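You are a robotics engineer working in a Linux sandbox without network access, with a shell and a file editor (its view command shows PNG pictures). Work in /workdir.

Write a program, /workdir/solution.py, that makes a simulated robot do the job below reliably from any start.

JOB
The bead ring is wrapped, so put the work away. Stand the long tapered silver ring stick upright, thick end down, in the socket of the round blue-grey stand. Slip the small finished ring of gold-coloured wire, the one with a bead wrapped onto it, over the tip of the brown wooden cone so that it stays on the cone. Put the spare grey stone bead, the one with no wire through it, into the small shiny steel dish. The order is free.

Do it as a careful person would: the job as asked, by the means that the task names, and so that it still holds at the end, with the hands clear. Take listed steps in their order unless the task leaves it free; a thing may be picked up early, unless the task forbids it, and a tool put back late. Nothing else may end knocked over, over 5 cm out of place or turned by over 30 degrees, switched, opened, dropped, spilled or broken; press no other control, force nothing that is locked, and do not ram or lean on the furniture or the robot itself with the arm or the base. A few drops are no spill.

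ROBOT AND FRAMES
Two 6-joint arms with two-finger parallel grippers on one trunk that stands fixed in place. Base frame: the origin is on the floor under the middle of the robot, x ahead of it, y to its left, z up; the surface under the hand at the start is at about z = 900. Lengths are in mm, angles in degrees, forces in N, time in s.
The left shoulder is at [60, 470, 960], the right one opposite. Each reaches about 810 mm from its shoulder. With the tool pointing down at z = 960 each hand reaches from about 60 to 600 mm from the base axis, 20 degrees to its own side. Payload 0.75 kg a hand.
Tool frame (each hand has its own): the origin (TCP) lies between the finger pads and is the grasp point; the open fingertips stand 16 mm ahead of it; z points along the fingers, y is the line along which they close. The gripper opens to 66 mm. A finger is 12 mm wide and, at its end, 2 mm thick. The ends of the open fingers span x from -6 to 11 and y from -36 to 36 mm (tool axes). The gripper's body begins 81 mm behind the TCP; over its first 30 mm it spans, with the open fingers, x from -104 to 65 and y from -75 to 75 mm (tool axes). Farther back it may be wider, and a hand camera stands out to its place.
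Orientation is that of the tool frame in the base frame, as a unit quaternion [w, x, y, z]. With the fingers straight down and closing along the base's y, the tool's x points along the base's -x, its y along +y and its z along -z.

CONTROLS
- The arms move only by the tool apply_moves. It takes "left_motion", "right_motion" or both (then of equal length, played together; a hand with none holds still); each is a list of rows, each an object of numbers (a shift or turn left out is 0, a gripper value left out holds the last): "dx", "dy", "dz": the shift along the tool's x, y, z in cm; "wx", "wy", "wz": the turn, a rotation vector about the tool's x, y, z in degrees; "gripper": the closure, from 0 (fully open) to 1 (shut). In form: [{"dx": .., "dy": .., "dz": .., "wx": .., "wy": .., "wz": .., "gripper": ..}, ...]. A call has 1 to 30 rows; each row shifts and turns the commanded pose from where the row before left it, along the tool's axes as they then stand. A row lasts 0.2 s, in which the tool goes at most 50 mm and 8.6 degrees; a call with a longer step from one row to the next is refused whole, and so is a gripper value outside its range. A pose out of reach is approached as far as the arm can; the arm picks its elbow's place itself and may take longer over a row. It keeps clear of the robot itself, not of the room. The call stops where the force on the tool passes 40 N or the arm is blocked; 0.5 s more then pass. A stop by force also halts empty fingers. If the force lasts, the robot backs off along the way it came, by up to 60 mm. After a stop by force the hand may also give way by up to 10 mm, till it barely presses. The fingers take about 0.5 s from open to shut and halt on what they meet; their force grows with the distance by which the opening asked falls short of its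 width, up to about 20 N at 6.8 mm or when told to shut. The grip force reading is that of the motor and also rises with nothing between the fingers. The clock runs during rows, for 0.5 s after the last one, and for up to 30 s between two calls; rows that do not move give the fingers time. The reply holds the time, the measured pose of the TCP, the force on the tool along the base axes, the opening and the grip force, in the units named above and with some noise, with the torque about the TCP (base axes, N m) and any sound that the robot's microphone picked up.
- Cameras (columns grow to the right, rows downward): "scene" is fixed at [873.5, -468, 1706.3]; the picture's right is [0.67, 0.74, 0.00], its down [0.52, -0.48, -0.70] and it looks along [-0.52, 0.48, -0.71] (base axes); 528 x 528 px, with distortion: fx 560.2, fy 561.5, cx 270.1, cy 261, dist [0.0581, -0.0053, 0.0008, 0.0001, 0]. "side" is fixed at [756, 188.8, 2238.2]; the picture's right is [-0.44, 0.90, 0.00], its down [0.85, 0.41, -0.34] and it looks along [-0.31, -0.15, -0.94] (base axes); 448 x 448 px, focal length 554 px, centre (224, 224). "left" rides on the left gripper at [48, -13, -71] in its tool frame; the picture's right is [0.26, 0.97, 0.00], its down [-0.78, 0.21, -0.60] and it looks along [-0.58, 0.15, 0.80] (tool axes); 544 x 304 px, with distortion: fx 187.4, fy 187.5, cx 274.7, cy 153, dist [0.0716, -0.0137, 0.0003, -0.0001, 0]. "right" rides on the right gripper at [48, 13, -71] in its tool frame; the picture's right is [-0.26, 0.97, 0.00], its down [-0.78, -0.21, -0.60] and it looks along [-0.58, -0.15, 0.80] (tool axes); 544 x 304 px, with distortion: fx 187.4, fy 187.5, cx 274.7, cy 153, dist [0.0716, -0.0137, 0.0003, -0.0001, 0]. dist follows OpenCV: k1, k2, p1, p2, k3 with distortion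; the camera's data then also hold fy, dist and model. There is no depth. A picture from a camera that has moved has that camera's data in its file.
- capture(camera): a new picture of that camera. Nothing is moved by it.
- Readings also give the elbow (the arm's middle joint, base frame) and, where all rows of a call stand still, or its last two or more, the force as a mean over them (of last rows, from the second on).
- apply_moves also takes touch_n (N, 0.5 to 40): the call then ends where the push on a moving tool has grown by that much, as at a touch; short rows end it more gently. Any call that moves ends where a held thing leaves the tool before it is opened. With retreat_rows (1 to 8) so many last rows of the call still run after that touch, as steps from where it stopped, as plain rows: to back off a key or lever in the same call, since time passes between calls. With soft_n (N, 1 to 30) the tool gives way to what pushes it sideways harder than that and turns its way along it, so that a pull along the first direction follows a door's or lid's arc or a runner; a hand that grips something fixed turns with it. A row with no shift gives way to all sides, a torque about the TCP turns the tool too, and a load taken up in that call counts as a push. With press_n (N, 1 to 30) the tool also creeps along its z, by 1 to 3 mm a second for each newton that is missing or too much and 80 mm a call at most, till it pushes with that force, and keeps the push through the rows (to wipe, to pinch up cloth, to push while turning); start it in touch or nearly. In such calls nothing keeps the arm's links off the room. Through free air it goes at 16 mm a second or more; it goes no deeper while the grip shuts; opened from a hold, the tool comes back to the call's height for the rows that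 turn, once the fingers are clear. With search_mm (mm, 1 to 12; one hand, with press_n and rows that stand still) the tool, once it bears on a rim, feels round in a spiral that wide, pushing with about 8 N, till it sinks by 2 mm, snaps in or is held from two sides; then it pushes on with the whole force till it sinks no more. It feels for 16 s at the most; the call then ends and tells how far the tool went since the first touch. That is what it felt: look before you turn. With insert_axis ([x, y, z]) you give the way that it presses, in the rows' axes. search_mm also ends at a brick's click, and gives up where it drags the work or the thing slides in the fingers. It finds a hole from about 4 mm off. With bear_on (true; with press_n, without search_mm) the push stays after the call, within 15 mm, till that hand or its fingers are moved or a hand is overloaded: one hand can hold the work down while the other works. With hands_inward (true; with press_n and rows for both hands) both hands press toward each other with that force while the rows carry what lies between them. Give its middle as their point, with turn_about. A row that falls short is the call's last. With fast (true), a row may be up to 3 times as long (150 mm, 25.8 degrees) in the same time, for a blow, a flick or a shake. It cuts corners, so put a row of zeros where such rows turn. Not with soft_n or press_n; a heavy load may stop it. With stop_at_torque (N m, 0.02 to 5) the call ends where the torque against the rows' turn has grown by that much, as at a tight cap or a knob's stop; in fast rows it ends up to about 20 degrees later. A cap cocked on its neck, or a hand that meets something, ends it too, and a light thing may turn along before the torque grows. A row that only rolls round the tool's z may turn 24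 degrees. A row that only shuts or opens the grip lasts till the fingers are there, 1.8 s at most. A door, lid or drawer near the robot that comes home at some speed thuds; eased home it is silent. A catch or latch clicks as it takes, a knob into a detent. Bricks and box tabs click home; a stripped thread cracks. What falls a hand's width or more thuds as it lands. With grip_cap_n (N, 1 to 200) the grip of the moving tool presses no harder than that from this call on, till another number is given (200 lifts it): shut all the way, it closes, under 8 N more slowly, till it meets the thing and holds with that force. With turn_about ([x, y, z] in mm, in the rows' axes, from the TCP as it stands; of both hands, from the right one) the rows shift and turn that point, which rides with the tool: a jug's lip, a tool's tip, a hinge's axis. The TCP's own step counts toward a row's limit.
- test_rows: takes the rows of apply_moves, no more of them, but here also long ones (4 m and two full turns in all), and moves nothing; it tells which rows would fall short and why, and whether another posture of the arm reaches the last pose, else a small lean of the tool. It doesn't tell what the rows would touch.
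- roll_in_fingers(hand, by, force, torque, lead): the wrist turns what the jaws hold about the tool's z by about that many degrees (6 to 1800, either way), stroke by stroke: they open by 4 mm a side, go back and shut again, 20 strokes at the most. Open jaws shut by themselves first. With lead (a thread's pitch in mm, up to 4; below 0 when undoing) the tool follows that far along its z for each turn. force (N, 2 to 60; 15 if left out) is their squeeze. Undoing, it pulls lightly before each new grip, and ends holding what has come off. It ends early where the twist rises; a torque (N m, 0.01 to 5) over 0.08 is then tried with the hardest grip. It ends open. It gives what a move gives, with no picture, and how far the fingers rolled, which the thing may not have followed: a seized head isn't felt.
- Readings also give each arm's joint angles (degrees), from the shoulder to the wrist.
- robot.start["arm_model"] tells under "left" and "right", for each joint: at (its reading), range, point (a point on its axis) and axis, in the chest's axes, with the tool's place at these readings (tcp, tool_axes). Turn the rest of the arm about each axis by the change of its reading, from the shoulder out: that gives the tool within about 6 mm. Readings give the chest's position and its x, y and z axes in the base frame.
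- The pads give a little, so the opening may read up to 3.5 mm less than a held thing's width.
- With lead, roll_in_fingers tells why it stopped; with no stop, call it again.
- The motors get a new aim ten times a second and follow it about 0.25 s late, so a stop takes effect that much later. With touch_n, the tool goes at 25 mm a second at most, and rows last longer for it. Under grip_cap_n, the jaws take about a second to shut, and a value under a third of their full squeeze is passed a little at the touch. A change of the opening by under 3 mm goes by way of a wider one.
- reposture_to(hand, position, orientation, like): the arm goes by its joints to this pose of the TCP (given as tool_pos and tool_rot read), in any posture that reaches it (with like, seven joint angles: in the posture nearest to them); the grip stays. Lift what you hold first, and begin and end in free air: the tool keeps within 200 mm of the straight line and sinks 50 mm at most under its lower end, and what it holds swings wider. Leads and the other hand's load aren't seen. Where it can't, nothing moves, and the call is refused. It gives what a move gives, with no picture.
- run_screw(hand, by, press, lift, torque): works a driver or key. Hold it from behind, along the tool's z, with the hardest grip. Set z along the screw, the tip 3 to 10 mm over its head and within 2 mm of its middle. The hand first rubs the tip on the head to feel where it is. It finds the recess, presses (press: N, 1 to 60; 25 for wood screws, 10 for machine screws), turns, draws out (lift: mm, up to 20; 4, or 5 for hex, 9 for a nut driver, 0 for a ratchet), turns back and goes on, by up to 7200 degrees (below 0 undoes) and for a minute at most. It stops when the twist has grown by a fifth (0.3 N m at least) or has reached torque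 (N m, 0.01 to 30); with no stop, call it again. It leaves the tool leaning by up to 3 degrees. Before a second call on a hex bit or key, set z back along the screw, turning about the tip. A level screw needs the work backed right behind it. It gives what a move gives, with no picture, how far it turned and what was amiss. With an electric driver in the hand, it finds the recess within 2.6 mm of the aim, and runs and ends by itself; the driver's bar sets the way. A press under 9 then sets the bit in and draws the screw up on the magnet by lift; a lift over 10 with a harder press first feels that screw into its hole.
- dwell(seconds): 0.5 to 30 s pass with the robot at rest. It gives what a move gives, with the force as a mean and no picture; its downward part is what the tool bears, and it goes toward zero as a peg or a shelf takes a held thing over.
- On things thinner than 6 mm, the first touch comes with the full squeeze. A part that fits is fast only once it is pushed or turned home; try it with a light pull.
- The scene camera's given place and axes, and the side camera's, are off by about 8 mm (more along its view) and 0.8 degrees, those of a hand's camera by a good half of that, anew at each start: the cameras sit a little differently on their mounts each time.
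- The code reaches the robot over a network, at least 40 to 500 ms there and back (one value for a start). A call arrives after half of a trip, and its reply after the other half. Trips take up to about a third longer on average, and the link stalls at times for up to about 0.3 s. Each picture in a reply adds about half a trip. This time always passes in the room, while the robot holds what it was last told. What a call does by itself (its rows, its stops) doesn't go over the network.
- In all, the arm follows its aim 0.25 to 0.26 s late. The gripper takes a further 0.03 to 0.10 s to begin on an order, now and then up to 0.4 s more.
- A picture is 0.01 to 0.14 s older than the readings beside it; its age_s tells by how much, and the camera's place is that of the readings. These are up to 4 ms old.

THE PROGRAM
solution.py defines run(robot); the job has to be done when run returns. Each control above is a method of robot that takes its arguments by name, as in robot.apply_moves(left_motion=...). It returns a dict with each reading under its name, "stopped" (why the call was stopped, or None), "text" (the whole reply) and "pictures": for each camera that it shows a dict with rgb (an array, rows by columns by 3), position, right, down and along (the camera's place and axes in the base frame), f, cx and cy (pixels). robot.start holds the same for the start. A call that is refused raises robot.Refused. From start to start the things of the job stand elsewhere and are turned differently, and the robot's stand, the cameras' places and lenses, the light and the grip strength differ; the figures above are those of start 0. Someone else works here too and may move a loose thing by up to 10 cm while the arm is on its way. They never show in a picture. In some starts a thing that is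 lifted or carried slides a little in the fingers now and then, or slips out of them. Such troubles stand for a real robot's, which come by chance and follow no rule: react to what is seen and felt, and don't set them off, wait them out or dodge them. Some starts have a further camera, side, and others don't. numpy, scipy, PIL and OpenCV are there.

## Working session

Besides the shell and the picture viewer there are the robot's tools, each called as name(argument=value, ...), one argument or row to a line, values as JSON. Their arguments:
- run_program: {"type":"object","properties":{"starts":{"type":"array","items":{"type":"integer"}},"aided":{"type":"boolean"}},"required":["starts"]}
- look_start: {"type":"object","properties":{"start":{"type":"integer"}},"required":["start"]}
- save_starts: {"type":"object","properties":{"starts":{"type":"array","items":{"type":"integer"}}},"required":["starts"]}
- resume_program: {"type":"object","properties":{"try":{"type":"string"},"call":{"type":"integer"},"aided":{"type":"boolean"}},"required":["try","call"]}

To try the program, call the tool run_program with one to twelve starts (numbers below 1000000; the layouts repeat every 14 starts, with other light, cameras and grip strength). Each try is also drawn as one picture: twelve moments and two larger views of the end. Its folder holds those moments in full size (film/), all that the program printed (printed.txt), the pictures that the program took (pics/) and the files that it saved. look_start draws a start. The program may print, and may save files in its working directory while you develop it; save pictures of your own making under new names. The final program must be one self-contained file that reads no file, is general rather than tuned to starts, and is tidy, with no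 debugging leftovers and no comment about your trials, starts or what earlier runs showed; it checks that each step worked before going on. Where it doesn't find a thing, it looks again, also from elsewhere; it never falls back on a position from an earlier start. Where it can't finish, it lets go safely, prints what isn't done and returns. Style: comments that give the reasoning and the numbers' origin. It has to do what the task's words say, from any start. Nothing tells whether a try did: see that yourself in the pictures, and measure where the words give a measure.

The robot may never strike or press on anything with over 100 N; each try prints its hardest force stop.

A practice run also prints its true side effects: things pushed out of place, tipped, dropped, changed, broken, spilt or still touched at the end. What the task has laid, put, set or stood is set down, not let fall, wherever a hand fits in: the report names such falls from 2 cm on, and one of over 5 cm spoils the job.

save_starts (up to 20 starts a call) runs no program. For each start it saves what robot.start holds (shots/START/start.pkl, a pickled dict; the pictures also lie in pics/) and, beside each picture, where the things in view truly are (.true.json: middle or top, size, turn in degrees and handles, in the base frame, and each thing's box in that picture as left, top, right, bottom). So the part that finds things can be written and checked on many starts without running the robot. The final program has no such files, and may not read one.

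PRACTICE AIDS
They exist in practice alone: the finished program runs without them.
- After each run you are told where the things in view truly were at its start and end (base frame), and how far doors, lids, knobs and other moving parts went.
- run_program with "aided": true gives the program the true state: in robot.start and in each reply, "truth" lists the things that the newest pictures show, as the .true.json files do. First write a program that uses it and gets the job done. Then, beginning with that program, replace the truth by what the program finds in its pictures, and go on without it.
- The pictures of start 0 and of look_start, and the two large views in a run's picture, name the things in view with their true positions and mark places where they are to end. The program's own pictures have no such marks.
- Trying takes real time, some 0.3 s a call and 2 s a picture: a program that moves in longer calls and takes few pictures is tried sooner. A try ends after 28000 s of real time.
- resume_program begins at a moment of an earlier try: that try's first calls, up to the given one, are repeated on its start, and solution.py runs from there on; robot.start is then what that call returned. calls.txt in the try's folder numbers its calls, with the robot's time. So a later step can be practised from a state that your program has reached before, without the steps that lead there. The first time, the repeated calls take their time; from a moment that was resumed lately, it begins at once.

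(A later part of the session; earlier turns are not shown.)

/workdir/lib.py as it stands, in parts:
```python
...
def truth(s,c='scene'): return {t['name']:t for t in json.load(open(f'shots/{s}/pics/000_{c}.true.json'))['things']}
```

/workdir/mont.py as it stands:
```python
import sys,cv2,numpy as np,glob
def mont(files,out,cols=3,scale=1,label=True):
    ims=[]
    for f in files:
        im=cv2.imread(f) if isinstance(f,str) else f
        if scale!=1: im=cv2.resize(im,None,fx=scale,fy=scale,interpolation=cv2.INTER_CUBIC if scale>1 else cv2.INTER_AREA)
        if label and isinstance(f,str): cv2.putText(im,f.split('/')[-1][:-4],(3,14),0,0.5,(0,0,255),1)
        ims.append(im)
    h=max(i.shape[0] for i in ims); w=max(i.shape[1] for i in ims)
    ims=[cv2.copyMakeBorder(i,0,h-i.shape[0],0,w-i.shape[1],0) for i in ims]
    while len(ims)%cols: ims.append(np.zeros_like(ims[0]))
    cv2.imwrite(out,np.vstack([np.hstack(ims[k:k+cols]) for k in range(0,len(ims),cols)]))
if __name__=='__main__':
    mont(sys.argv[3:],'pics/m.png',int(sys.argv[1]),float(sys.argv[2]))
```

```bash
cd /workdir; ls; ls src dev runs; cat src/a_head.py src/b_picture.py
```

```text
an1.py
an2.py
an3.py
an4.py
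an5.py
an6.py
crop.py
dev
fit3.pkl
lib.py
mont.py
pics
runs
shots
solution.py
src
start0
t1.py
t2.py
t3.py
dev:
arm2.py
base.py
e1.py
e2.py
e3.py
e4.py
kin.py
m1.py
model.py
vis.py

runs:
002_start0
003_start0
004_start1
004_start2
004_start4
005_start1
006_start1

src:
a_head.py
b_picture.py
c_shapes.py
d_find.py
import cv2
import numpy as np
from scipy.spatial.transform import Rotation

TABLE = 900.0


def unit(v):
    return v / np.linalg.norm(v, axis=-1, keepdims=True)


def pose(place=(0, 0, 0), turn=(0, 0, 0)):
    """4 x 4 pose from a place and a rotation vector (degrees)."""
    T = np.eye(4)
    T[:3, :3] = cv2.Rodrigues(np.radians(np.array(turn, float)))[0]
    T[:3, 3] = place
    return T


def frame(v):
    """4 x 4 pose(s) from x, y, z and the turns about x, then y, then z."""
    v = np.asarray(v, float)
    T = np.zeros(v.shape[:-1] + (4, 4))
    T[..., :3, :3] = Rotation.from_euler('xyz', v[..., 3:], degrees=True).as_matrix()
    T[..., :3, 3] = v[..., :3]
    T[..., 3, 3] = 1
    return T


def numbers(T):
    """The inverse of frame()."""
    return np.r_[T[:3, 3], Rotation.from_matrix(T[:3, :3]).as_euler('xyz', degrees=True)]


def turn_of(T):
    return Rotation.from_matrix(T[:3, :3]).as_rotvec(degrees=True)


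def carry(T, X):
    """Points X (n x 3) carried by the pose(s) T."""
    return np.asarray(X, float) @ T[..., :3, :3].swapaxes(-1, -2) + T[..., None, :3, 3]


def wrap(angle):
    return (angle + 180) % 360 - 180


inv = np.linalg.inv
norm = np.linalg.norm


class Picture:
    """A picture with its lens. Its pose is the given one until something better is known."""

    def __init__(self, camera, data):
        self.camera = camera
        self.given = np.eye(4)
        axes = np.array([data['right'], data['down'], data['along']]).T
        self.given[:3, :3] = Rotation.from_matrix(axes).as_matrix()
        self.given[:3, 3] = data['position']
        self.pose = self.given
        self.f = np.array([data['f'], data.get('fy', data['f'])])
        self.centre = np.array([data['cx'], data['cy']]) - 0.5  # pixel 0 spans 0 to 1
        self.dist = np.array(data.get('dist', np.zeros(5)), float)
        rgb = np.asarray(data['rgb'], np.float32) + 4  # keeps ratios calm in black parts
        self.size = np.array(rgb.shape[1::-1])
        # All colours are taken relative to the wood, which cancels exposure and colour cast.
        # The wood is the median of the yellower half of what lies on the bench.
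        grid = np.mgrid[:self.size[0]:4, :self.size[1]:4].reshape(2, -1).T
        seen = rgb[grid[:, 1], grid[:, 0]][on_bench(self.on_plane(grid, TABLE))]
        seen = seen if len(seen) > 50 else rgb.reshape(-1, 3)
        yellow = seen[:, 1] - seen[:, 2]
        self.wood = np.median(seen[yellow >= np.percentile(yellow, 50)], axis=0)
        self.rgb = cv2.GaussianBlur(rgb / self.wood, (0, 0), 0.6)

    def bend(self, x, y):
        k1, k2, p1, p2, k3 = self.dist
        r2 = np.minimum(x * x + y * y, 3.5)  # the polynomial folds back beyond the corners
        k = r2 * (k1 + r2 * (k2 + r2 * k3))
        return x * k + 2 * p1 * x * y + p2 * (r2 + 2 * x * x), y * k + p1 * (r2 + 2 * y * y) + 2 * p2 * x * y

    def pixels(self, Y):
        """Pixels of points given in the camera's own axes."""
        depth = np.maximum(Y[..., 2], 1e-3)
        x, y = Y[..., 0] / depth, Y[..., 1] / depth
        dx, dy = self.bend(x, y)
        return np.stack([x + dx, y + dy], -1) * self.f + self.centre

    def project(self, X):
        return self.pixels(carry(inv(self.pose), np.atleast_2d(X)))

    def on_plane(self, uv, z):
        """Where the pixels' rays meet the level plane at height z; far off if they don't."""
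        x0, y0 = x, y = np.moveaxis((np.asarray(uv, float) - self.centre) / self.f, -1, 0)
        for _ in range(6):
            dx, dy = self.bend(x, y)
            x, y = x0 - dx, y0 - dy
        ray = np.stack([x, y, np.ones_like(x)], -1) @ self.pose[:3, :3].T
        return self.pose[:3, 3] + ray * ((z - self.pose[2, 3]) / np.minimum(ray[..., 2:], -1e-3))

    def shows(self, uv, margin=2):
        return ((uv >= margin) & (uv <= self.size - 1 - margin)).all(-1)

    def sample(self, uv):
        at = np.clip(uv, -9, 9999).astype(np.float32).reshape(-1, uv.shape[-2], 2)
        out = cv2.remap(self.rgb, at, None, cv2.INTER_LINEAR, borderMode=cv2.BORDER_REPLICATE)
        return out.reshape(uv.shape[:-1] + (3,))


def on_bench(X):
    """The part of the bench that the arms reach (810 mm from shoulders at x = 60)."""
    return (X[..., 0] > 190) & (X[..., 0] < 830) & (np.abs(X[..., 1]) < 640)


def tones(rgb):
    """Lightness, blueness and redness of colours relative to the wood (1, 0, 0 for wood)."""
    r, g, b = np.moveaxis(rgb, -1, 0)
    return (r + g) / 2, (b - g) / (b + g), (r - g) / (r + g)
```

```bash
cd /workdir; cat src/c_shapes.py src/d_find.py
```

```text
# ---------------------------------------------------------------- what the things look like
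# A shape, seen from a given eye point, is a list of curves (points, tangents, cue). Tangents
# run so that tangent x line of sight points out of the thing. A cue rates the colours inside,
# on and outside the curve; 1 is a clear match. All sizes are measured from close pictures.

STAND = np.array([(45, 0), (45, 10.1), (22, 15), (20.8, 17), (20.8, 58.6), (18.5, 60)])  # radius, height
CONE = np.array([(27, 0), (27, 6.1), (13.5, 8), (3.5, 76.2), (1.5, 77.6)])
STICK = np.array([(12.5, 0), (12.5, 70), (11.8, 74), (5.5, 290)])  # from the thick end
BALL = np.array([(np.cos(a), np.sin(a)) for a in np.radians(np.arange(-75, 76, 30))])
GROOVE = 72.0       # the dark groove behind the stick's handle
LOOP = 13.5         # from the ring's bead to the middle of its loop
ALONG_X = np.array([[0, 0, 1.0], [1, 0, 0], [0, 1, 0]])  # lays a z axis along x


def light(c):
    return (c[..., 0] + c[..., 1]) / 2


def is_wood(c):
    lightness, blue, red = tones(c)
    return (lightness > 0.42) & (blue < 0.15) & (red < 0.08)


def dark_edge(inner, on, outer):
    return (light(outer) - light(inner)) / 0.2


def grey_edge(inner, on, outer):
    return (inner - outer) @ np.float32([0, -1, 1]) / 0.1


def any_edge(inner, on, outer):
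    return norm(outer - inner, axis=-1) / 0.15


def wire_line(inner, on, outer):
    return norm(on - (inner + outer) / 2, axis=-1) / 0.1


def dark_line(inner, on, outer):
    return (np.minimum(light(inner), light(outer)) - light(on)) / 0.1


def rate(pic, cue, uv, normal, step):
    """How well the picture matches the cue at the pixels, and where that can be told at all."""
    step += cue in (wire_line, dark_line)  # a line has to fit between the two samples
    seen = pic.shows(uv)
    if cue not in (any_edge, dark_line):   # the others need bare wood around them
        seen &= is_wood(pic.sample(uv + (step + 1.5) * normal))
    return cue(*(pic.sample(uv + k * step * normal) for k in (-1, 0, 1))) * seen, seen


def facing(X, tangent, outward, eye):
    side = np.sign((np.cross(tangent, X - eye) * outward).sum(-1, keepdims=True))
    return X, tangent * np.where(side == 0, 1, side)


def circle(radius, z, count, eye):
    a = np.linspace(0, 2 * np.pi, count, endpoint=False)
    out = np.c_[np.cos(a), np.sin(a), 0 * a]
    return facing(out * radius + [0, 0, z], np.cross([0, 0, 1], out), out, eye)


def flank(profile, i, angle, step, eye):
    """The straight line at that angle on the i-th section of a turned solid."""
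    out = np.array([np.cos(angle), np.sin(angle), 0])
    a, b = (out * r + [0, 0, z] for r, z in profile[i:i + 2])
    count = max(1, int((b - a)[2] / step))
    share = (np.arange(count)[:, None] + 0.5) / count
    return facing(a + share * (b - a), np.tile(unit(b - a), (count, 1)), out, eye)


def joined(curves):
    return [np.concatenate(part) for part in zip(*curves)]


def silhouette(profile, eye, step, axes=np.eye(3)):
    """The outline of a solid turned about z, then mapped by axes."""
    eye = inv(axes) @ eye
    curves = [circle(r, z, max(12, int(6.3 * r / step)), eye) for r, z in profile]
    slopes = np.diff(profile[:, 0]) / np.diff(profile[:, 1])
    at_eye = profile[:-1, 0] + slopes * (eye[2] - profile[:-1, 1])  # each section's radius there
    for i, c in enumerate(at_eye / max(norm(eye[:2]), 1e-6)):
        if abs(c) < 1:
            curves += [flank(profile, i, np.arctan2(eye[1], eye[0]) + s * np.arccos(c), step, eye)
                       for s in (1, -1)]
    X, tangent = joined(curves)
    # A point is on the outline if the ray that passes just outside it misses every section.
    d = X + 0.02 * step * unit(np.cross(tangent, X - eye)) - eye
    hit = np.zeros(len(X), bool)
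    for i, (slope, r) in enumerate(zip(slopes, at_eye)):
        a = d[:, 0] ** 2 + d[:, 1] ** 2 - (slope * d[:, 2]) ** 2
        b = d[:, :2] @ eye[:2] - r * slope * d[:, 2]
        near, far = np.sort((profile[i:i + 2, 1:] - eye[2]) / (d[:, 2] + 1e-9), axis=0)
        for t in (near, far, np.clip(-b / (a + 1e-12), near, far)):
            hit |= (t > 0) & (a * t * t + 2 * b * t + eye[:2] @ eye[:2] < r * r)
    return X[~hit] @ axes.T, unit(tangent[~hit] @ axes.T)


def stand_shape(eye):
    return [(*silhouette(STAND, eye, 3.5), dark_edge)]


def cone_shape(eye):
    return [(*silhouette(CONE, eye, 3.5), dark_edge)]


def dish_shape(eye):
    """The outer wall mirrors the wood and the inside the room, so only the rim stands out."""
    return [(*circle(42, 29, 72, eye), grey_edge)]


def bead_shape(eye):
    return [(*silhouette(BALL, eye, 0.15, np.diag([7.6, 5.6, 3.1])), dark_edge)]


def ring_shape(eye):
    """The origin is in the ring's bead, which stands on edge; the loop lies towards -x."""
    loop = np.array([-LOOP, 0, 0])
    X, tangent = circle(9.9, 0, 40, eye - loop)
    free = X[:, 0] < 7
    B, along = silhouette(BALL, eye, 0.2, np.diag([3.1, 7.6, 5.6]))
    outer = np.cross(along, unit(B - eye))[:, 0] > -0.3
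    return [(X[free] + loop, tangent[free], wire_line), (B[outer], along[outer], dark_edge)]


def groove_curve(eye):
    X, tangent = circle(11.5, GROOVE, 32, eye)
    front = unit(X[:, :2]) @ unit(eye[:2]) > 0.5
    return X[front] @ ALONG_X.T, tangent[front] @ ALONG_X.T, dark_line


def lying_stick_shape(eye):
    """The stick runs along x. Its sides mirror the wood, so what shows is the grey band
    between the two lines where it mirrors the horizon, half way from the eye's direction."""
    eye = ALONG_X.T @ eye
    angle = np.arctan2(eye[1], eye[0])
    lines = [flank(STICK, i, (angle + horizon) / 2, step, eye)
             for i, step in ((0, 5), (2, 9)) for horizon in (0, np.pi)]
    across = np.cross(unit(eye * [1, 1, 0]), [0, 0, 1])
    lines = [facing(X, t, (X - X[:, 2:] * [0, 0, 1]) * 0 + across * s, eye)
             for (X, t), s in zip(lines, (1, -1, 1, -1))]
    X, tangent = joined(lines)
    return [(X @ ALONG_X.T, tangent @ ALONG_X.T, grey_edge), groove_curve(eye)]


def raised_stick_shape(eye):
    return [(*silhouette(STICK, eye, 3.5, ALONG_X), any_edge), groove_curve(ALONG_X.T @ eye)]


def fingers_shape(gap):
    """The three edges of each fingertip that a hand's own camera sees, in the tool frame."""
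    curves = []
    for s in (1, -1):
        for start, way, length in (((-10.4, 2.2, -8.3), (0.34, -0.09, 1), 23),
                                   ((-0.4, 0, 16.7), (1, 0, 0), 7),
                                   ((9.0, 1.4, 14.7), (0.34, 0.19, -1), 14)):
            X = start + np.outer(np.linspace(0, length, 10), way) + [0, gap / 2, 0]
            curves.append((X * [1, s, 1], np.tile(unit(np.array(way)) * [s, 1, s], (10, 1))))
    return [(*joined(curves), dark_edge)]


# ---------------------------------------------------------------- finding things in a picture

def traced(pic, T, X, tangent):
    """Pixels and outward normals of a curve whose thing has the pose(s) T in the camera."""
    uv = pic.pixels(carry(T, X))
    way = pic.pixels(carry(T, X + 0.1 * tangent)) - uv
    return uv, unit(way[..., ::-1] * [1, -1] + 1e-12)


def search(pic, shape, parent, start, spread):
    """The pose (as for frame(), in parent) within about spread of start that matches best."""
    base, best = inv(pic.pose) @ parent, np.array(start, float)
    rng = np.random.default_rng(0)
    for scale, count, step in ((1, 2500, 2.0), (0.35, 500, 1.5), (0.12, 400, 1.2), (0.04, 200, 1.0)):
        tries = best + rng.uniform(-1, 1, (count, 6)) * spread * scale
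        tries[0] = best
        curves = shape(inv(base @ frame(best))[:3, 3])
        score = 0
        for X, tangent, cue in curves:
            skip = 1 + len(X) // 50
            match = rate(pic, cue, *traced(pic, base @ frame(tries), X[::skip], tangent[::skip]), step)[0]
            score = score + np.tanh(match).mean(-1) * np.sqrt(len(X))
        best = tries[score.argmax()]
    return best, score.max() / sum(np.sqrt(len(X)) for X, _, _ in curves)


def nearest_edges(pic, cue, uv, normal, reach):
    """How far out along each normal the cue is met, whether it is met, and whether it could be."""
    offsets = np.arange(-reach, reach + 0.01, 0.125)
    match, seen = rate(pic, cue, uv[:, None] + normal[:, None] * offsets[:, None], normal[:, None], 1.0)
    best = (match * np.exp(-(offsets / reach) ** 2 / 8)).argmax(1)
    met = (match[np.arange(len(uv)), best] > 0.4) & (best > 0) & (best < len(offsets) - 1)
    return offsets[best], met, met | seen[:, len(offsets) // 2]


CELL = 2.0  # mm per cell of the bench's map
MAP = np.moveaxis(np.mgrid[190:830:CELL, -640:640:CELL], 0, -1)


def patch(inner, outer):
    """A mean over a disc or annulus of the map (radii in mm)."""
    n = int(outer / CELL)
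    r = CELL * np.hypot(*np.mgrid[-n:n + 1, -n:n + 1])
    k = ((r >= inner) & (r <= outer)).astype(np.float32)
    return k / k.sum()


def spots(pic, name):
    """Likely places (x, y, yaw) of a thing. The picture is laid on a level map at the thing's
    height, where the thing has its true size, and is filtered for a patch of that size."""
    z = TABLE + {'stand': 10, 'cone': 6, 'dish': 29, 'stick': 14}.get(name, 4)
    uv = pic.project(np.concatenate([MAP, np.full(MAP.shape[:2] + (1,), z)], -1))
    shown = pic.shows(uv).astype(np.float32)
    lightness, blue, red = tones(pic.sample(uv))
    grey = np.clip(blue / 0.2, 0, 1) * shown
    yaw = np.zeros_like(grey)
    if name in ('bead', 'ring'):  # a dark speck with nothing dark anywhere around it
        soft = cv2.GaussianBlur(lightness, (0, 0), 1)
        score = (1 - soft / cv2.erode(soft, (patch(15, 17) > 0).astype(np.uint8))) * shown / 0.3
    elif name == 'stick':
        score = np.zeros_like(grey)
        offset = np.moveaxis(np.mgrid[-75:76, -75:76], 0, -1) * CELL
        for angle in range(0, 180, 4):
            along, side = np.abs(np.moveaxis(offset @ pose(turn=(0, 0, angle))[:2, :2], -1, 0))
            band, beside = (along < 145) & (side < 7), (along < 145) & (np.abs(side - 24) < 7)
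            response = cv2.filter2D(grey, -1, np.float32(band / band.sum() - 1.5 * beside / beside.sum()))
            yaw[response > score] = angle
            score = np.maximum(score, response)
        score /= 0.5
    else:
        radius = 27 if name == 'cone' else 43
        like = np.clip(red / 0.1, 0, 1) * shown if name == 'cone' else grey
        score = cv2.filter2D(like, -1, patch(0, radius)) - cv2.filter2D(like, -1, patch(radius + 3, radius + 15))
        score /= 0.7
    peaks = (score > 0.35) & (score == cv2.dilate(score, np.ones((21, 21))))
    found = np.c_[MAP[peaks], yaw[peaks]][np.argsort(-score[peaks])][:6]
    if name == 'stick':  # either end may be the thick one
        found = np.array([(*(place[:2] - 145 * heading(place[2] + turn)[:2]), place[2] + turn)
                          for place in found[:2] for turn in (0, 180)])
    return found


def heading(yaw):
    return np.array([np.cos(np.radians(yaw)), np.sin(np.radians(yaw)), 0])
```

```bash
cd /workdir; cat dev/m1.py; cat t3.py; cat lib.py; cat dev/e3.py
```

```text
import numpy as np, cv2, pickle
np.set_printoptions(suppress=True,linewidth=220)
LOG=[]
def unit(v): return v/np.linalg.norm(v,axis=-1,keepdims=True)
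def turn(v): return cv2.Rodrigues(np.radians(np.asarray(v,float)))[0]
def turn_of(R):
    from scipy.spatial.transform import Rotation
    return Rotation.from_matrix(R).as_rotvec(degrees=True)
def rot_of(q):
    from scipy.spatial.transform import Rotation
    return Rotation.from_quat([*q[1:],q[0]]).as_matrix()
def Rz(a): return turn([0,0,a])
def Ry(a): return turn([0,a,0])
def wrap(a): return (a+180)%360-180
class Spy:
    def __init__(s,robot): s._r=robot; s.start=robot.start; s.Refused=robot.Refused; LOG.append(('start',{},robot.start))
    def __getattr__(s,n):
        def f(**kw):
            r=getattr(s._r,n)(**kw); LOG.append((n,kw,r)); return r
        return f
class Arm:
    def __init__(s,robot,side):
        s.robot,s.side=robot,side
        m=robot.start['arm_model'][side]; pts=np.array(m['point']); k=[0,1,3,4,5,6]; s.k=k
        s.lim=np.array(m['range'])[k]; s.sg=m['axis'][0][2]
        s.sh=pts[1]+np.round(robot.start['chest position'])
        s.up=np.linalg.norm(pts[3]-pts[1]); s.fore=np.linalg.norm(pts[5]-pts[3]); s.hand=np.linalg.norm(m['tcp']-pts[5])
        u=pts[3]-pts[1]; s.bend=np.degrees(np.arctan2(u@Rz(s.sg*m['at'][0])[:,0],u[2]))-m['at'][1]
        s.read(robot.start); s.cp,s.cR=s.p,s.R
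        s.lead=np.array([[.2,.85,.4,.1,.22,.1],[-.2,-.85,-.8,-.1,-.3,-.1]])
    def fk(s,q):
        B=Rz(s.sg*q[0]); el=s.sh+B@Ry(q[1]+s.bend)[:,2]*s.up
        F=B@Ry(q[1]+q[2]); wr=el+F[:,2]*s.fore; G=F@Rz(s.sg*q[3]); R=G@Ry(q[4])@Rz(s.sg*q[5])
        return wr+R[:,2]*s.hand,R
    def ik(s,p,R,near,slack=0):
        w=p-R[:,2]*s.hand-s.sh; d=np.linalg.norm(w)
        c=(d*d-s.up**2-s.fore**2)/(2*s.up*s.fore)
        if abs(c)>1: return None
        e=np.arccos(c); a=np.degrees(np.arctan2(w[1],w[0]))
        q2=np.degrees(np.arctan2(np.hypot(w[0],w[1]),w[2])-np.arctan2(s.fore*np.sin(e),s.up+s.fore*c))-s.bend
        q3=np.degrees(e)+s.bend
        W=(Rz(a)@Ry(q2+q3)).T@R
        best=None
        for sg in (1,-1):
            q5=sg*np.degrees(np.arccos(np.clip(W[2,2],-1,1))); q4=np.degrees(np.arctan2(sg*W[1,2],sg*W[0,2]))
            M=(Rz(q4)@Ry(q5)).T@W; q6=np.degrees(np.arctan2(M[1,0],M[0,0]))
            q=np.array([s.sg*a,q2,q3,s.sg*q4,q5,s.sg*q6])
            if best is None or abs(q[3]-near[3])<abs(best[3]-near[3]): best=q
        return best
    def read(s,r):
        s.r=r; s.p=np.array(r[s.side+'_tool_pos']); s.R=rot_of(r[s.side+'_tool_rot'])
        s.f=np.array(r.get(s.side+'_mean force',r[s.side+'_force'])); s.gap=r[s.side+'_finger_gap']
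        q=np.array(r[s.side+'_joint angles'])[s.k]; s.q=q
        f=s.ik(s.p,s.R,q)
        if f is not None and np.abs(f-q).max()<.3: s.q=f
    def play(s,qs,grip=None,**kw):
        rows=[]
        for q in qs:
            p,R=s.fk(q); d=p-s.cp; w=turn_of(s.cR.T@R)
            n=max(1,int(np.ceil(max(np.linalg.norm(d)/49,np.linalg.norm(w)/8.5))))
            for i in range(n):
                row=dict(zip(('dx','dy','dz','wx','wy','wz'),map(float,np.r_[s.cR.T@d/n/10,w/n])))
                if grip is not None: row['gripper']=float(1-grip/66)
                rows.append(row); s.cR=s.cR@turn(w/n)
            s.cp=p
        for i in range(0,len(rows),30):
            r=s.robot.apply_moves(**{s.side+'_motion':rows[i:i+30]},**kw); s.read(r)
            if r['stopped'] or 'out of reach' in r['text']:
                print('  !!',[l for l in r['text'].split('\n') if 'stopped' in l or 'reach' in l]); s.cp,s.cR=s.p,s.R; return False
        return True
    def follow(s,qs,tag='',grip=None,relax=True,learn=True,**kw):
        q0=s.q; qs=[q0]+list(qs); mid=s.lead.mean(0); dq=np.diff(qs,axis=0)
        way=np.where(np.abs(qs[-1]-q0)+np.abs(dq)>.12,np.sign(dq),0)
        off=np.where(way>0,s.lead[0],np.where(way<0,s.lead[1],mid))
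        seq=[q0+off[0]]+list(qs[1:]+off); seq+=[seq[-1]]*2
        if relax: seq+=[qs[-1]+mid]*2
        ok=s.play(seq,grip,**kw); res=s.q-qs[-1]
        if ok and learn:
            for j,w in enumerate(way[-1]):
                if w==0: continue
                k=int(w<0); moved=(s.q[j]-q0[j])*w>.06
                if moved: s.lead[k,j]-=.7*np.clip(res[j],-1,1); s.lead[1-k,j]-=.3*np.clip(res[j],-1,1)
                else: s.lead[k,j]+=w*np.clip(abs(res[j]),.1,.5)
        p,R=s.fk(qs[-1])
        print(f"{tag:9s} {s.side[0]} t={s.r['time']:.1f} to={p.round(1)} err={(s.p-p).round(1)} dq={(qs[-1]-q0).round(1)} res={res.round(2)} f={s.f.round(1)} gap={s.gap} gf={s.r[s.side+'_grip_force']}")
        return ok
    def line(s,p,R=None,tag='line',step=25,**kw):
        R=s.tR if R is None else R; p=np.array(p,float); s.tp,s.tR=p,R
        d=p-s.p; w=turn_of(s.R.T@R); n=max(1,int(np.ceil(max(np.linalg.norm(d)/step,np.linalg.norm(w)/6))))
        t=np.arange(1,n+1)/n
        if n>2: t=np.r_[t[:-1],1-.4/n,1-.1/n,1]
        qs=[s.q]
        for u in t:
            q=s.ik(s.p+d*u,s.R@turn(w*u),qs[-1]); assert q is not None and (q>s.lim[:,0]).all() and (q<s.lim[:,1]).all(),(q,p); qs.append(q)
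        return s.follow(qs[1:],tag,**kw)
    def swing(s,p,R,tag='swing',speed=6,**kw):
        p=np.array(p,float); s.tp,s.tR=p,R
        q=s.ik(p,R,np.zeros(6)); assert q is not None and (q>s.lim[:,0]).all() and (q<s.lim[:,1]).all(),(q,p)
        n=int(np.ceil(max(np.abs(q-s.q).max()/speed,np.linalg.norm(p-s.p)/30,np.linalg.norm(turn_of(s.R.T@R))/speed)))+2
        t=np.arange(1,n+1)/n; t=.5*t+.5*(3*t*t-2*t**3); t=np.r_[t[:-1],(t[-2]+3)/4,1]
        return s.follow(s.q+np.outer(t,q-s.q),tag,**kw)
    def settle(s,tol=.8,n=4):
        for i in range(n):
            if np.linalg.norm(s.p-s.tp)<tol: break
            s.line(s.tp,s.tR,'  settle')
    def grip(s,gap,**kw):
        r=s.robot.apply_moves(**{s.side+'_motion':[{'gripper':float(1-gap/66)},{'dx':0.},{'dx':0.}]},**kw); s.read(r)
        print('grip',gap,s.gap,r[s.side+'_grip_force'],s.p,s.f)
    def snap(s,cam=None):
        r=s.robot.capture(camera=cam or s.side); return r
def aim(yaw,tilt=0,roll=0): return Rz(yaw)@Ry(180-tilt)@Rz(roll)
def things(r): return {t['name']:t for t in (r['truth']['things'] if isinstance(r['truth'],dict) else r['truth'])}
def run(robot):
    try: go(Spy(robot))
    finally: pickle.dump(LOG,open('log.pkl','wb'))
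import sys,time
for f in ('a_head','b_picture','c_shapes','d_find'): exec(open(f'src/{f}.py').read())
from lib import *
from mont import mont
np.set_printoptions(suppress=True,linewidth=200,precision=2)
TN={'stand':'ring stick stand','cone':'ring cone','dish':'weighing dish','bead':'stone bead','ring':'wrapped bead ring','stick':'ring stick'}
K={'stand':(stand_shape,(900,0),(14,14,0,0,0,0)),'cone':(cone_shape,(900,0),(14,14,0,0,0,0)),'dish':(dish_shape,(900,0),(14,14,0,0,0,0)),
'bead':(bead_shape,(903,0),(3,3,0,0,0,90)),'ring':(ring_shape,(905.5,-10),(4,4,0,0,0,180)),'stick':(lying_stick_shape,(912.5,1.4),(20,20,0,0,0,4))}
def draw(im,p,shape,T,sc):
    for X,t,cue in shape((inv(T)@p.pose)[:3,3]):
        uv,n=traced(p,inv(p.pose)@T,X,t)
        for u,m in zip(uv,n):
            a=tuple(((u+.5)*sc-.5).round().astype(int)); cv2.line(im,a,tuple((np.array(a)+m*3).round().astype(int)),(0,255,0),1); cv2.circle(im,a,1,(0,0,255),-1)
if __name__=='__main__':
  names=sys.argv[4].split(',') if len(sys.argv)>4 else K
  for s in range(int(sys.argv[2]),int(sys.argv[3])):
    d=load(s)
    for cam in sys.argv[1].split(','):
        p=Picture(cam,d['pictures'][cam]); T=truth(s%14); T.update(truth(s,cam))
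        im=cv2.resize(d['pictures'][cam]['rgb'][...,::-1],None,fx=3,fy=3,interpolation=cv2.INTER_CUBIC)
        for k in names:
            shape,(z,ry),spread=K[k]; t0=time.time(); out=[]
            for c in spots(p,k):
                v,sc=search(p,shape,np.eye(4),[c[0],c[1],z,0,ry,c[2]],spread)
                c0=v[:2]+(145 if k=='stick' else -10.5 if k=='ring' else 0)*heading(v[5])[:2]
                near=min(TN,key=lambda n:norm(c0-T[TN[n]]['centre'][:2])); e=norm(c0-T[TN[near]]['centre'][:2])
                if e>45: near='?%d,%d'%tuple(c0)
                ye=wrap(v[5]-(0 if k=='stick' else T[TN[k]]['yaw']))
                out.append((sc,f"{near}:{sc:.2f}"+(f"(e{e:.0f} y{ye:.0f})" if near==k else ''),v))
            out.sort(key=lambda o:-o[0])
            if out: draw(im,p,shape,frame(out[0][2]),3)
            print(s,cam,k,'%.1fs'%(time.time()-t0),*[o[1] for o in out])
        cv2.imwrite(f'pics/det_{cam}.png',im)
import pickle, json, numpy as np, cv2
def load(s): return pickle.load(open(f'shots/{s}/start.pkl','rb'))
def truth(s,c='scene'): return {t['name']:t for t in json.load(open(f'shots/{s}/pics/000_{c}.true.json'))['things']}
def go(robot):
    T=things(robot.start)
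    L,R=Arm(robot,'left'),Arm(robot,'right')
    print(R.up,R.fore,R.hand,R.bend,L.bend,R.fk(R.q)[0]-R.p,L.fk(L.q)[0]-L.p)
    def tr(cam='scene',k='ring stick'):
        t=things(R.snap(cam)).get(k); print('   TRUE',t); return t
    y=T['ring stick']['centre'][1]; st=np.array(T['ring stick stand']['centre'])
    L.swing([300,470,1150],aim(0))
    R.swing([500,y,1040],aim(0,20)); tr('right')
    R.line([530,y,960],aim(0,20)); R.settle(); tr('right')
    R.line([530,y,924],step=10); R.settle(1.5,2); R.snap()
    R.grip(0); tr('right')
    R.line([530,y,934],step=10); tr()
    R.line([400,y,934],step=15); tr()
    R.line([400,y,924],step=10); R.grip(50); R.line([400,y,980]); t=tr(); t=tr()
    x=t['centre'][0]-145+105; y=t['centre'][1]
    R.line([x,y,970],aim(0)); R.settle(); tr('right')
    R.line([x,y,920],step=10); R.settle(1.5,2); R.snap()
    R.grip(0); tr('right')
    R.line([x,y,960],step=10); tr('right'); tr()
    R.line([x,y,1060],step=20); tr()
    az=np.degrees(np.arctan2(st[1]+470,st[0]-60))
    R.swing([st[0]-60*np.cos(np.radians(az)),st[1]-60*np.sin(np.radians(az)),1100],aim(az)); tr()
    R.swing([st[0],st[1],1085],aim(az,90),speed=4); R.settle(); tr(); tr('right')
    al=np.degrees(np.arctan2(st[1]-470,st[0]-60))
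    for da,tilt,back,h in ((0,45,110,1040),(0,60,120,1010),(-25,45,110,1040),(25,45,110,1040)):
        L.swing(np.r_[st[:2],h]-Rz(al+da)[:,0]*back,aim(al+da,tilt)); tr('left')
    for i in range(8):
        R.line(R.tp+np.random.normal(0,1.5,3),tag='small'); R.settle(.6)
    print(R.lead,L.lead)
    tr()
```

```bash
cd /workdir; cat an6.py | head -120; cat mont.py; python3 -c "
from lib import *
for s in range(14):
    T=truth(s); 
    print(s, {k.split()[-1] if k!='ring stick stand socket' else 'so':(np.round(v['centre'][:2]).astype(int).tolist(), round(v.get('yaw',0))) for k,v in T.items() if k in ('stone bead','weighing dish','wrapped bead ring','ring cone','ring stick','ring stick stand')})
T=truth(0)
for k,v in T.items(): print(k,v)
"
```

```text
import sys,pickle,numpy as np
exec(open('dev/m1.py').read().split('def run(robot)')[0])
log=pickle.load(open(sys.argv[1]+'/log.pkl','rb'))
for n,kw,r in log[1:]:
    if n!='apply_moves': continue
    if 70<r['time']<112: print(r['time'],list(kw),r['right_joint angles'],r['right_tool_pos'],r['right_tool_rot'])
    if 101<r['time']<104: print(r['text']); print(kw)
import sys,cv2,numpy as np,glob
def mont(files,out,cols=3,scale=1,label=True):
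    ims=[]
    for f in files:
        im=cv2.imread(f) if isinstance(f,str) else f
        if scale!=1: im=cv2.resize(im,None,fx=scale,fy=scale,interpolation=cv2.INTER_CUBIC if scale>1 else cv2.INTER_AREA)
        if label and isinstance(f,str): cv2.putText(im,f.split('/')[-1][:-4],(3,14),0,0.5,(0,0,255),1)
        ims.append(im)
    h=max(i.shape[0] for i in ims); w=max(i.shape[1] for i in ims)
    ims=[cv2.copyMakeBorder(i,0,h-i.shape[0],0,w-i.shape[1],0) for i in ims]
    while len(ims)%cols: ims.append(np.zeros_like(ims[0]))
    cv2.imwrite(out,np.vstack([np.hstack(ims[k:k+cols]) for k in range(0,len(ims),cols)]))
if __name__=='__main__':
    mont(sys.argv[3:],'pics/m.png',int(sys.argv[1]),float(sys.argv[2]))
0 {'bead': ([255, -116], -6), 'dish': ([457, -153], 130), 'ring': ([317, 301], 0), 'cone': ([420, 323], -112), 'stick': ([645, 39], -90), 'stand': ([360, 180], -90)}
1 {'bead': ([285, -406], -43), 'dish': ([469, -376], -32), 'ring': ([369, 69], -59), 'cone': ([436, 23], -106), 'stick': ([645, -211], -90), 'stand': ([360, -70], -90)}
2 {'bead': ([466, -262], 144), 'dish': ([417, -363], 9), 'ring': ([304, 69], 20), 'cone': ([471, 121], 177), 'stick': ([645, -161], -90), 'stand': ([360, -20], -90)}
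3 {'bead': ([388, -265], 177), 'dish': ([457, -388], -176), 'ring': ([273, 142], 138), 'cone': ([438, 170], -166), 'stick': ([645, -211], -90), 'stand': ([360, -70], -90)}
4 {'bead': ([428, -210], 122), 'dish': ([300, -263], -173), 'ring': ([369, 254], -116), 'cone': ([438, 187], 106), 'stick': ([645, -111], -90), 'stand': ([360, 30], -90)}
5 {'bead': ([304, -139], -79), 'dish': ([347, -366], 91), 'ring': ([301, 119], 74), 'cone': ([424, 191], 7), 'stick': ([645, -161], -90), 'stand': ([360, -20], -90)}
6 {'bead': ([382, -163], 133), 'dish': ([473, -393], -168), 'ring': ([386, 133], -111), 'cone': ([481, -12], -1), 'stick': ([645, -161], -90), 'stand': ([360, -20], -90)}
7 {'bead': ([441, -371], 132), 'dish': ([315, -342], 15), 'ring': ([315, 105], -99), 'cone': ([437, 197], 20), 'stick': ([645, -161], -90), 'stand': ([360, -20], -90)}
8 {'bead': ([270, -311], -52), 'dish': ([427, -350], 38), 'ring': ([268, 71], -129), 'cone': ([470, 54], -41), 'stick': ([645, -211], -90), 'stand': ([360, -70], -90)}
9 {'bead': ([438, -281], 134), 'dish': ([309, -332], 85), 'ring': ([339, 165], 167), 'cone': ([467, 85], 80), 'stick': ([645, -161], -90), 'stand': ([360, -20], -90)}
10 {'bead': ([360, -69], -169), 'dish': ([460, -332], -102), 'ring': ([245, 267], 84), 'cone': ([465, 120], -98), 'stick': ([645, -61], -90), 'stand': ([360, 80], -90)}
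11 {'bead': ([374, -233], -137), 'dish': ([305, -228], -8), 'ring': ([262, 201], 58), 'cone': ([481, 54], 80), 'stick': ([645, -111], -90), 'stand': ([360, 30], -90)}
12 {'bead': ([372, -311], 133), 'dish': ([458, -371], -45), 'ring': ([300, 126], 132), 'cone': ([423, 220], -25), 'stick': ([645, -161], -90), 'stand': ([360, -20], -90)}
13 {'bead': ([285, -99], -45), 'dish': ([329, -239], 71), 'ring': ([282, 14], -162), 'cone': ([416, 153], -112), 'stick': ([645, -111], -90), 'stand': ([360, 30], -90)}
stone bead {'name': 'stone bead', 'centre': [255.0, -116.0, 903.0], 'size': [15.0, 11.0, 6.0], 'yaw': -6.0, 'tilt': 0, 'foot_top_z': [900.0, 906.0], 'box': [185, 299, 193, 306]}
weighing dish {'name': 'weighing dish', 'centre': [457.0, -153.0, 915.0], 'size': [84.0, 84.0, 29.0], 'yaw': 130.0, 'tilt': 0, 'foot_top_z': [900.0, 929.0], 'box': [219, 351, 270, 398]}
wrapped bead ring {'name': 'wrapped bead ring', 'centre': [317.0, 301.0, 904.0], 'size': [27.0, 21.0, 11.0], 'yaw': 0.0, 'tilt': 10, 'foot_top_z': [896.0, 912.0], 'box': [354, 214, 366, 222]}
ring cone {'name': 'ring cone', 'centre': [420.0, 323.0, 939.0], 'size': [54.0, 54.0, 78.0], 'yaw': -112.0, 'tilt': 0, 'foot_top_z': [900.0, 978.0], 'box': [391, 207, 418, 245]}
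ring stick {'name': 'ring stick', 'centre': [645.0, 39.0, 910.0], 'size': [25.0, 25.0, 290.0], 'yaw': -90.0, 'tilt': 92, 'foot_top_z': [891.0, 929.0], 'box': [339, 322, 491, 448]}
ring stick stand socket {'name': 'ring stick stand socket', 'top': [360.0, 180.0, 912.0], 'size': [27.0, 27.0], 'yaw': -90.0}
ring stick stand {'name': 'ring stick stand', 'centre': [360.0, 180.0, 930.0], 'size': [90.0, 90.0, 60.0], 'yaw': -90.0, 'tilt': 0, 'foot_top_z': [900.0, 960.0], 'box': [315, 227, 360, 271]}
```

View /workdir/start0/pics/000_scene.png

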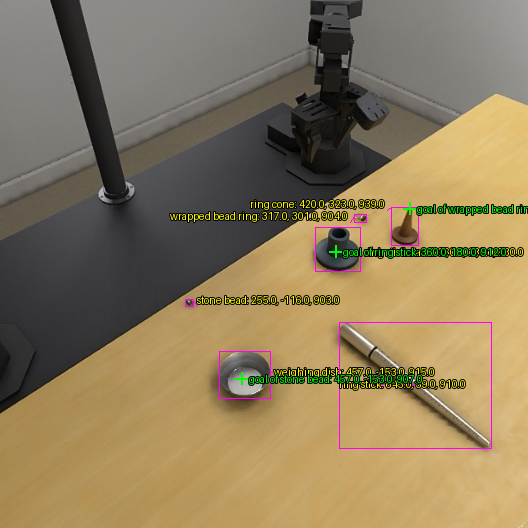

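```bash
cd /workdir; ls runs/005_start1/pics | grep png | tr '\n' ' '; echo; ls runs/003_start0/pics | grep png | tr '\n' ' '; python3 mont.py 2 1.5 runs/005_start1/pics/05[79]_left.png runs/005_start1/pics/06[25]_left.png
```

```text
000_left.png 000_right.png 000_scene.png 000_side.png 004_right.png 007_right.png 013_right.png 015_right.png 017_scene.png 019_scene.png 024_scene.png 025_scene.png 032_right.png 035_right.png 037_right.png 040_right.png 041_scene.png 043_scene.png 045_scene.png 053_scene.png 054_right.png 057_left.png 059_left.png 062_left.png 065_left.png 113_scene.png 
000_left.png 000_right.png 000_scene.png 000_side.png 006_left.png 009_left.png 011_left.png 014_left.png 016_left.png 018_left.png 021_left.png 071_left.png 
```

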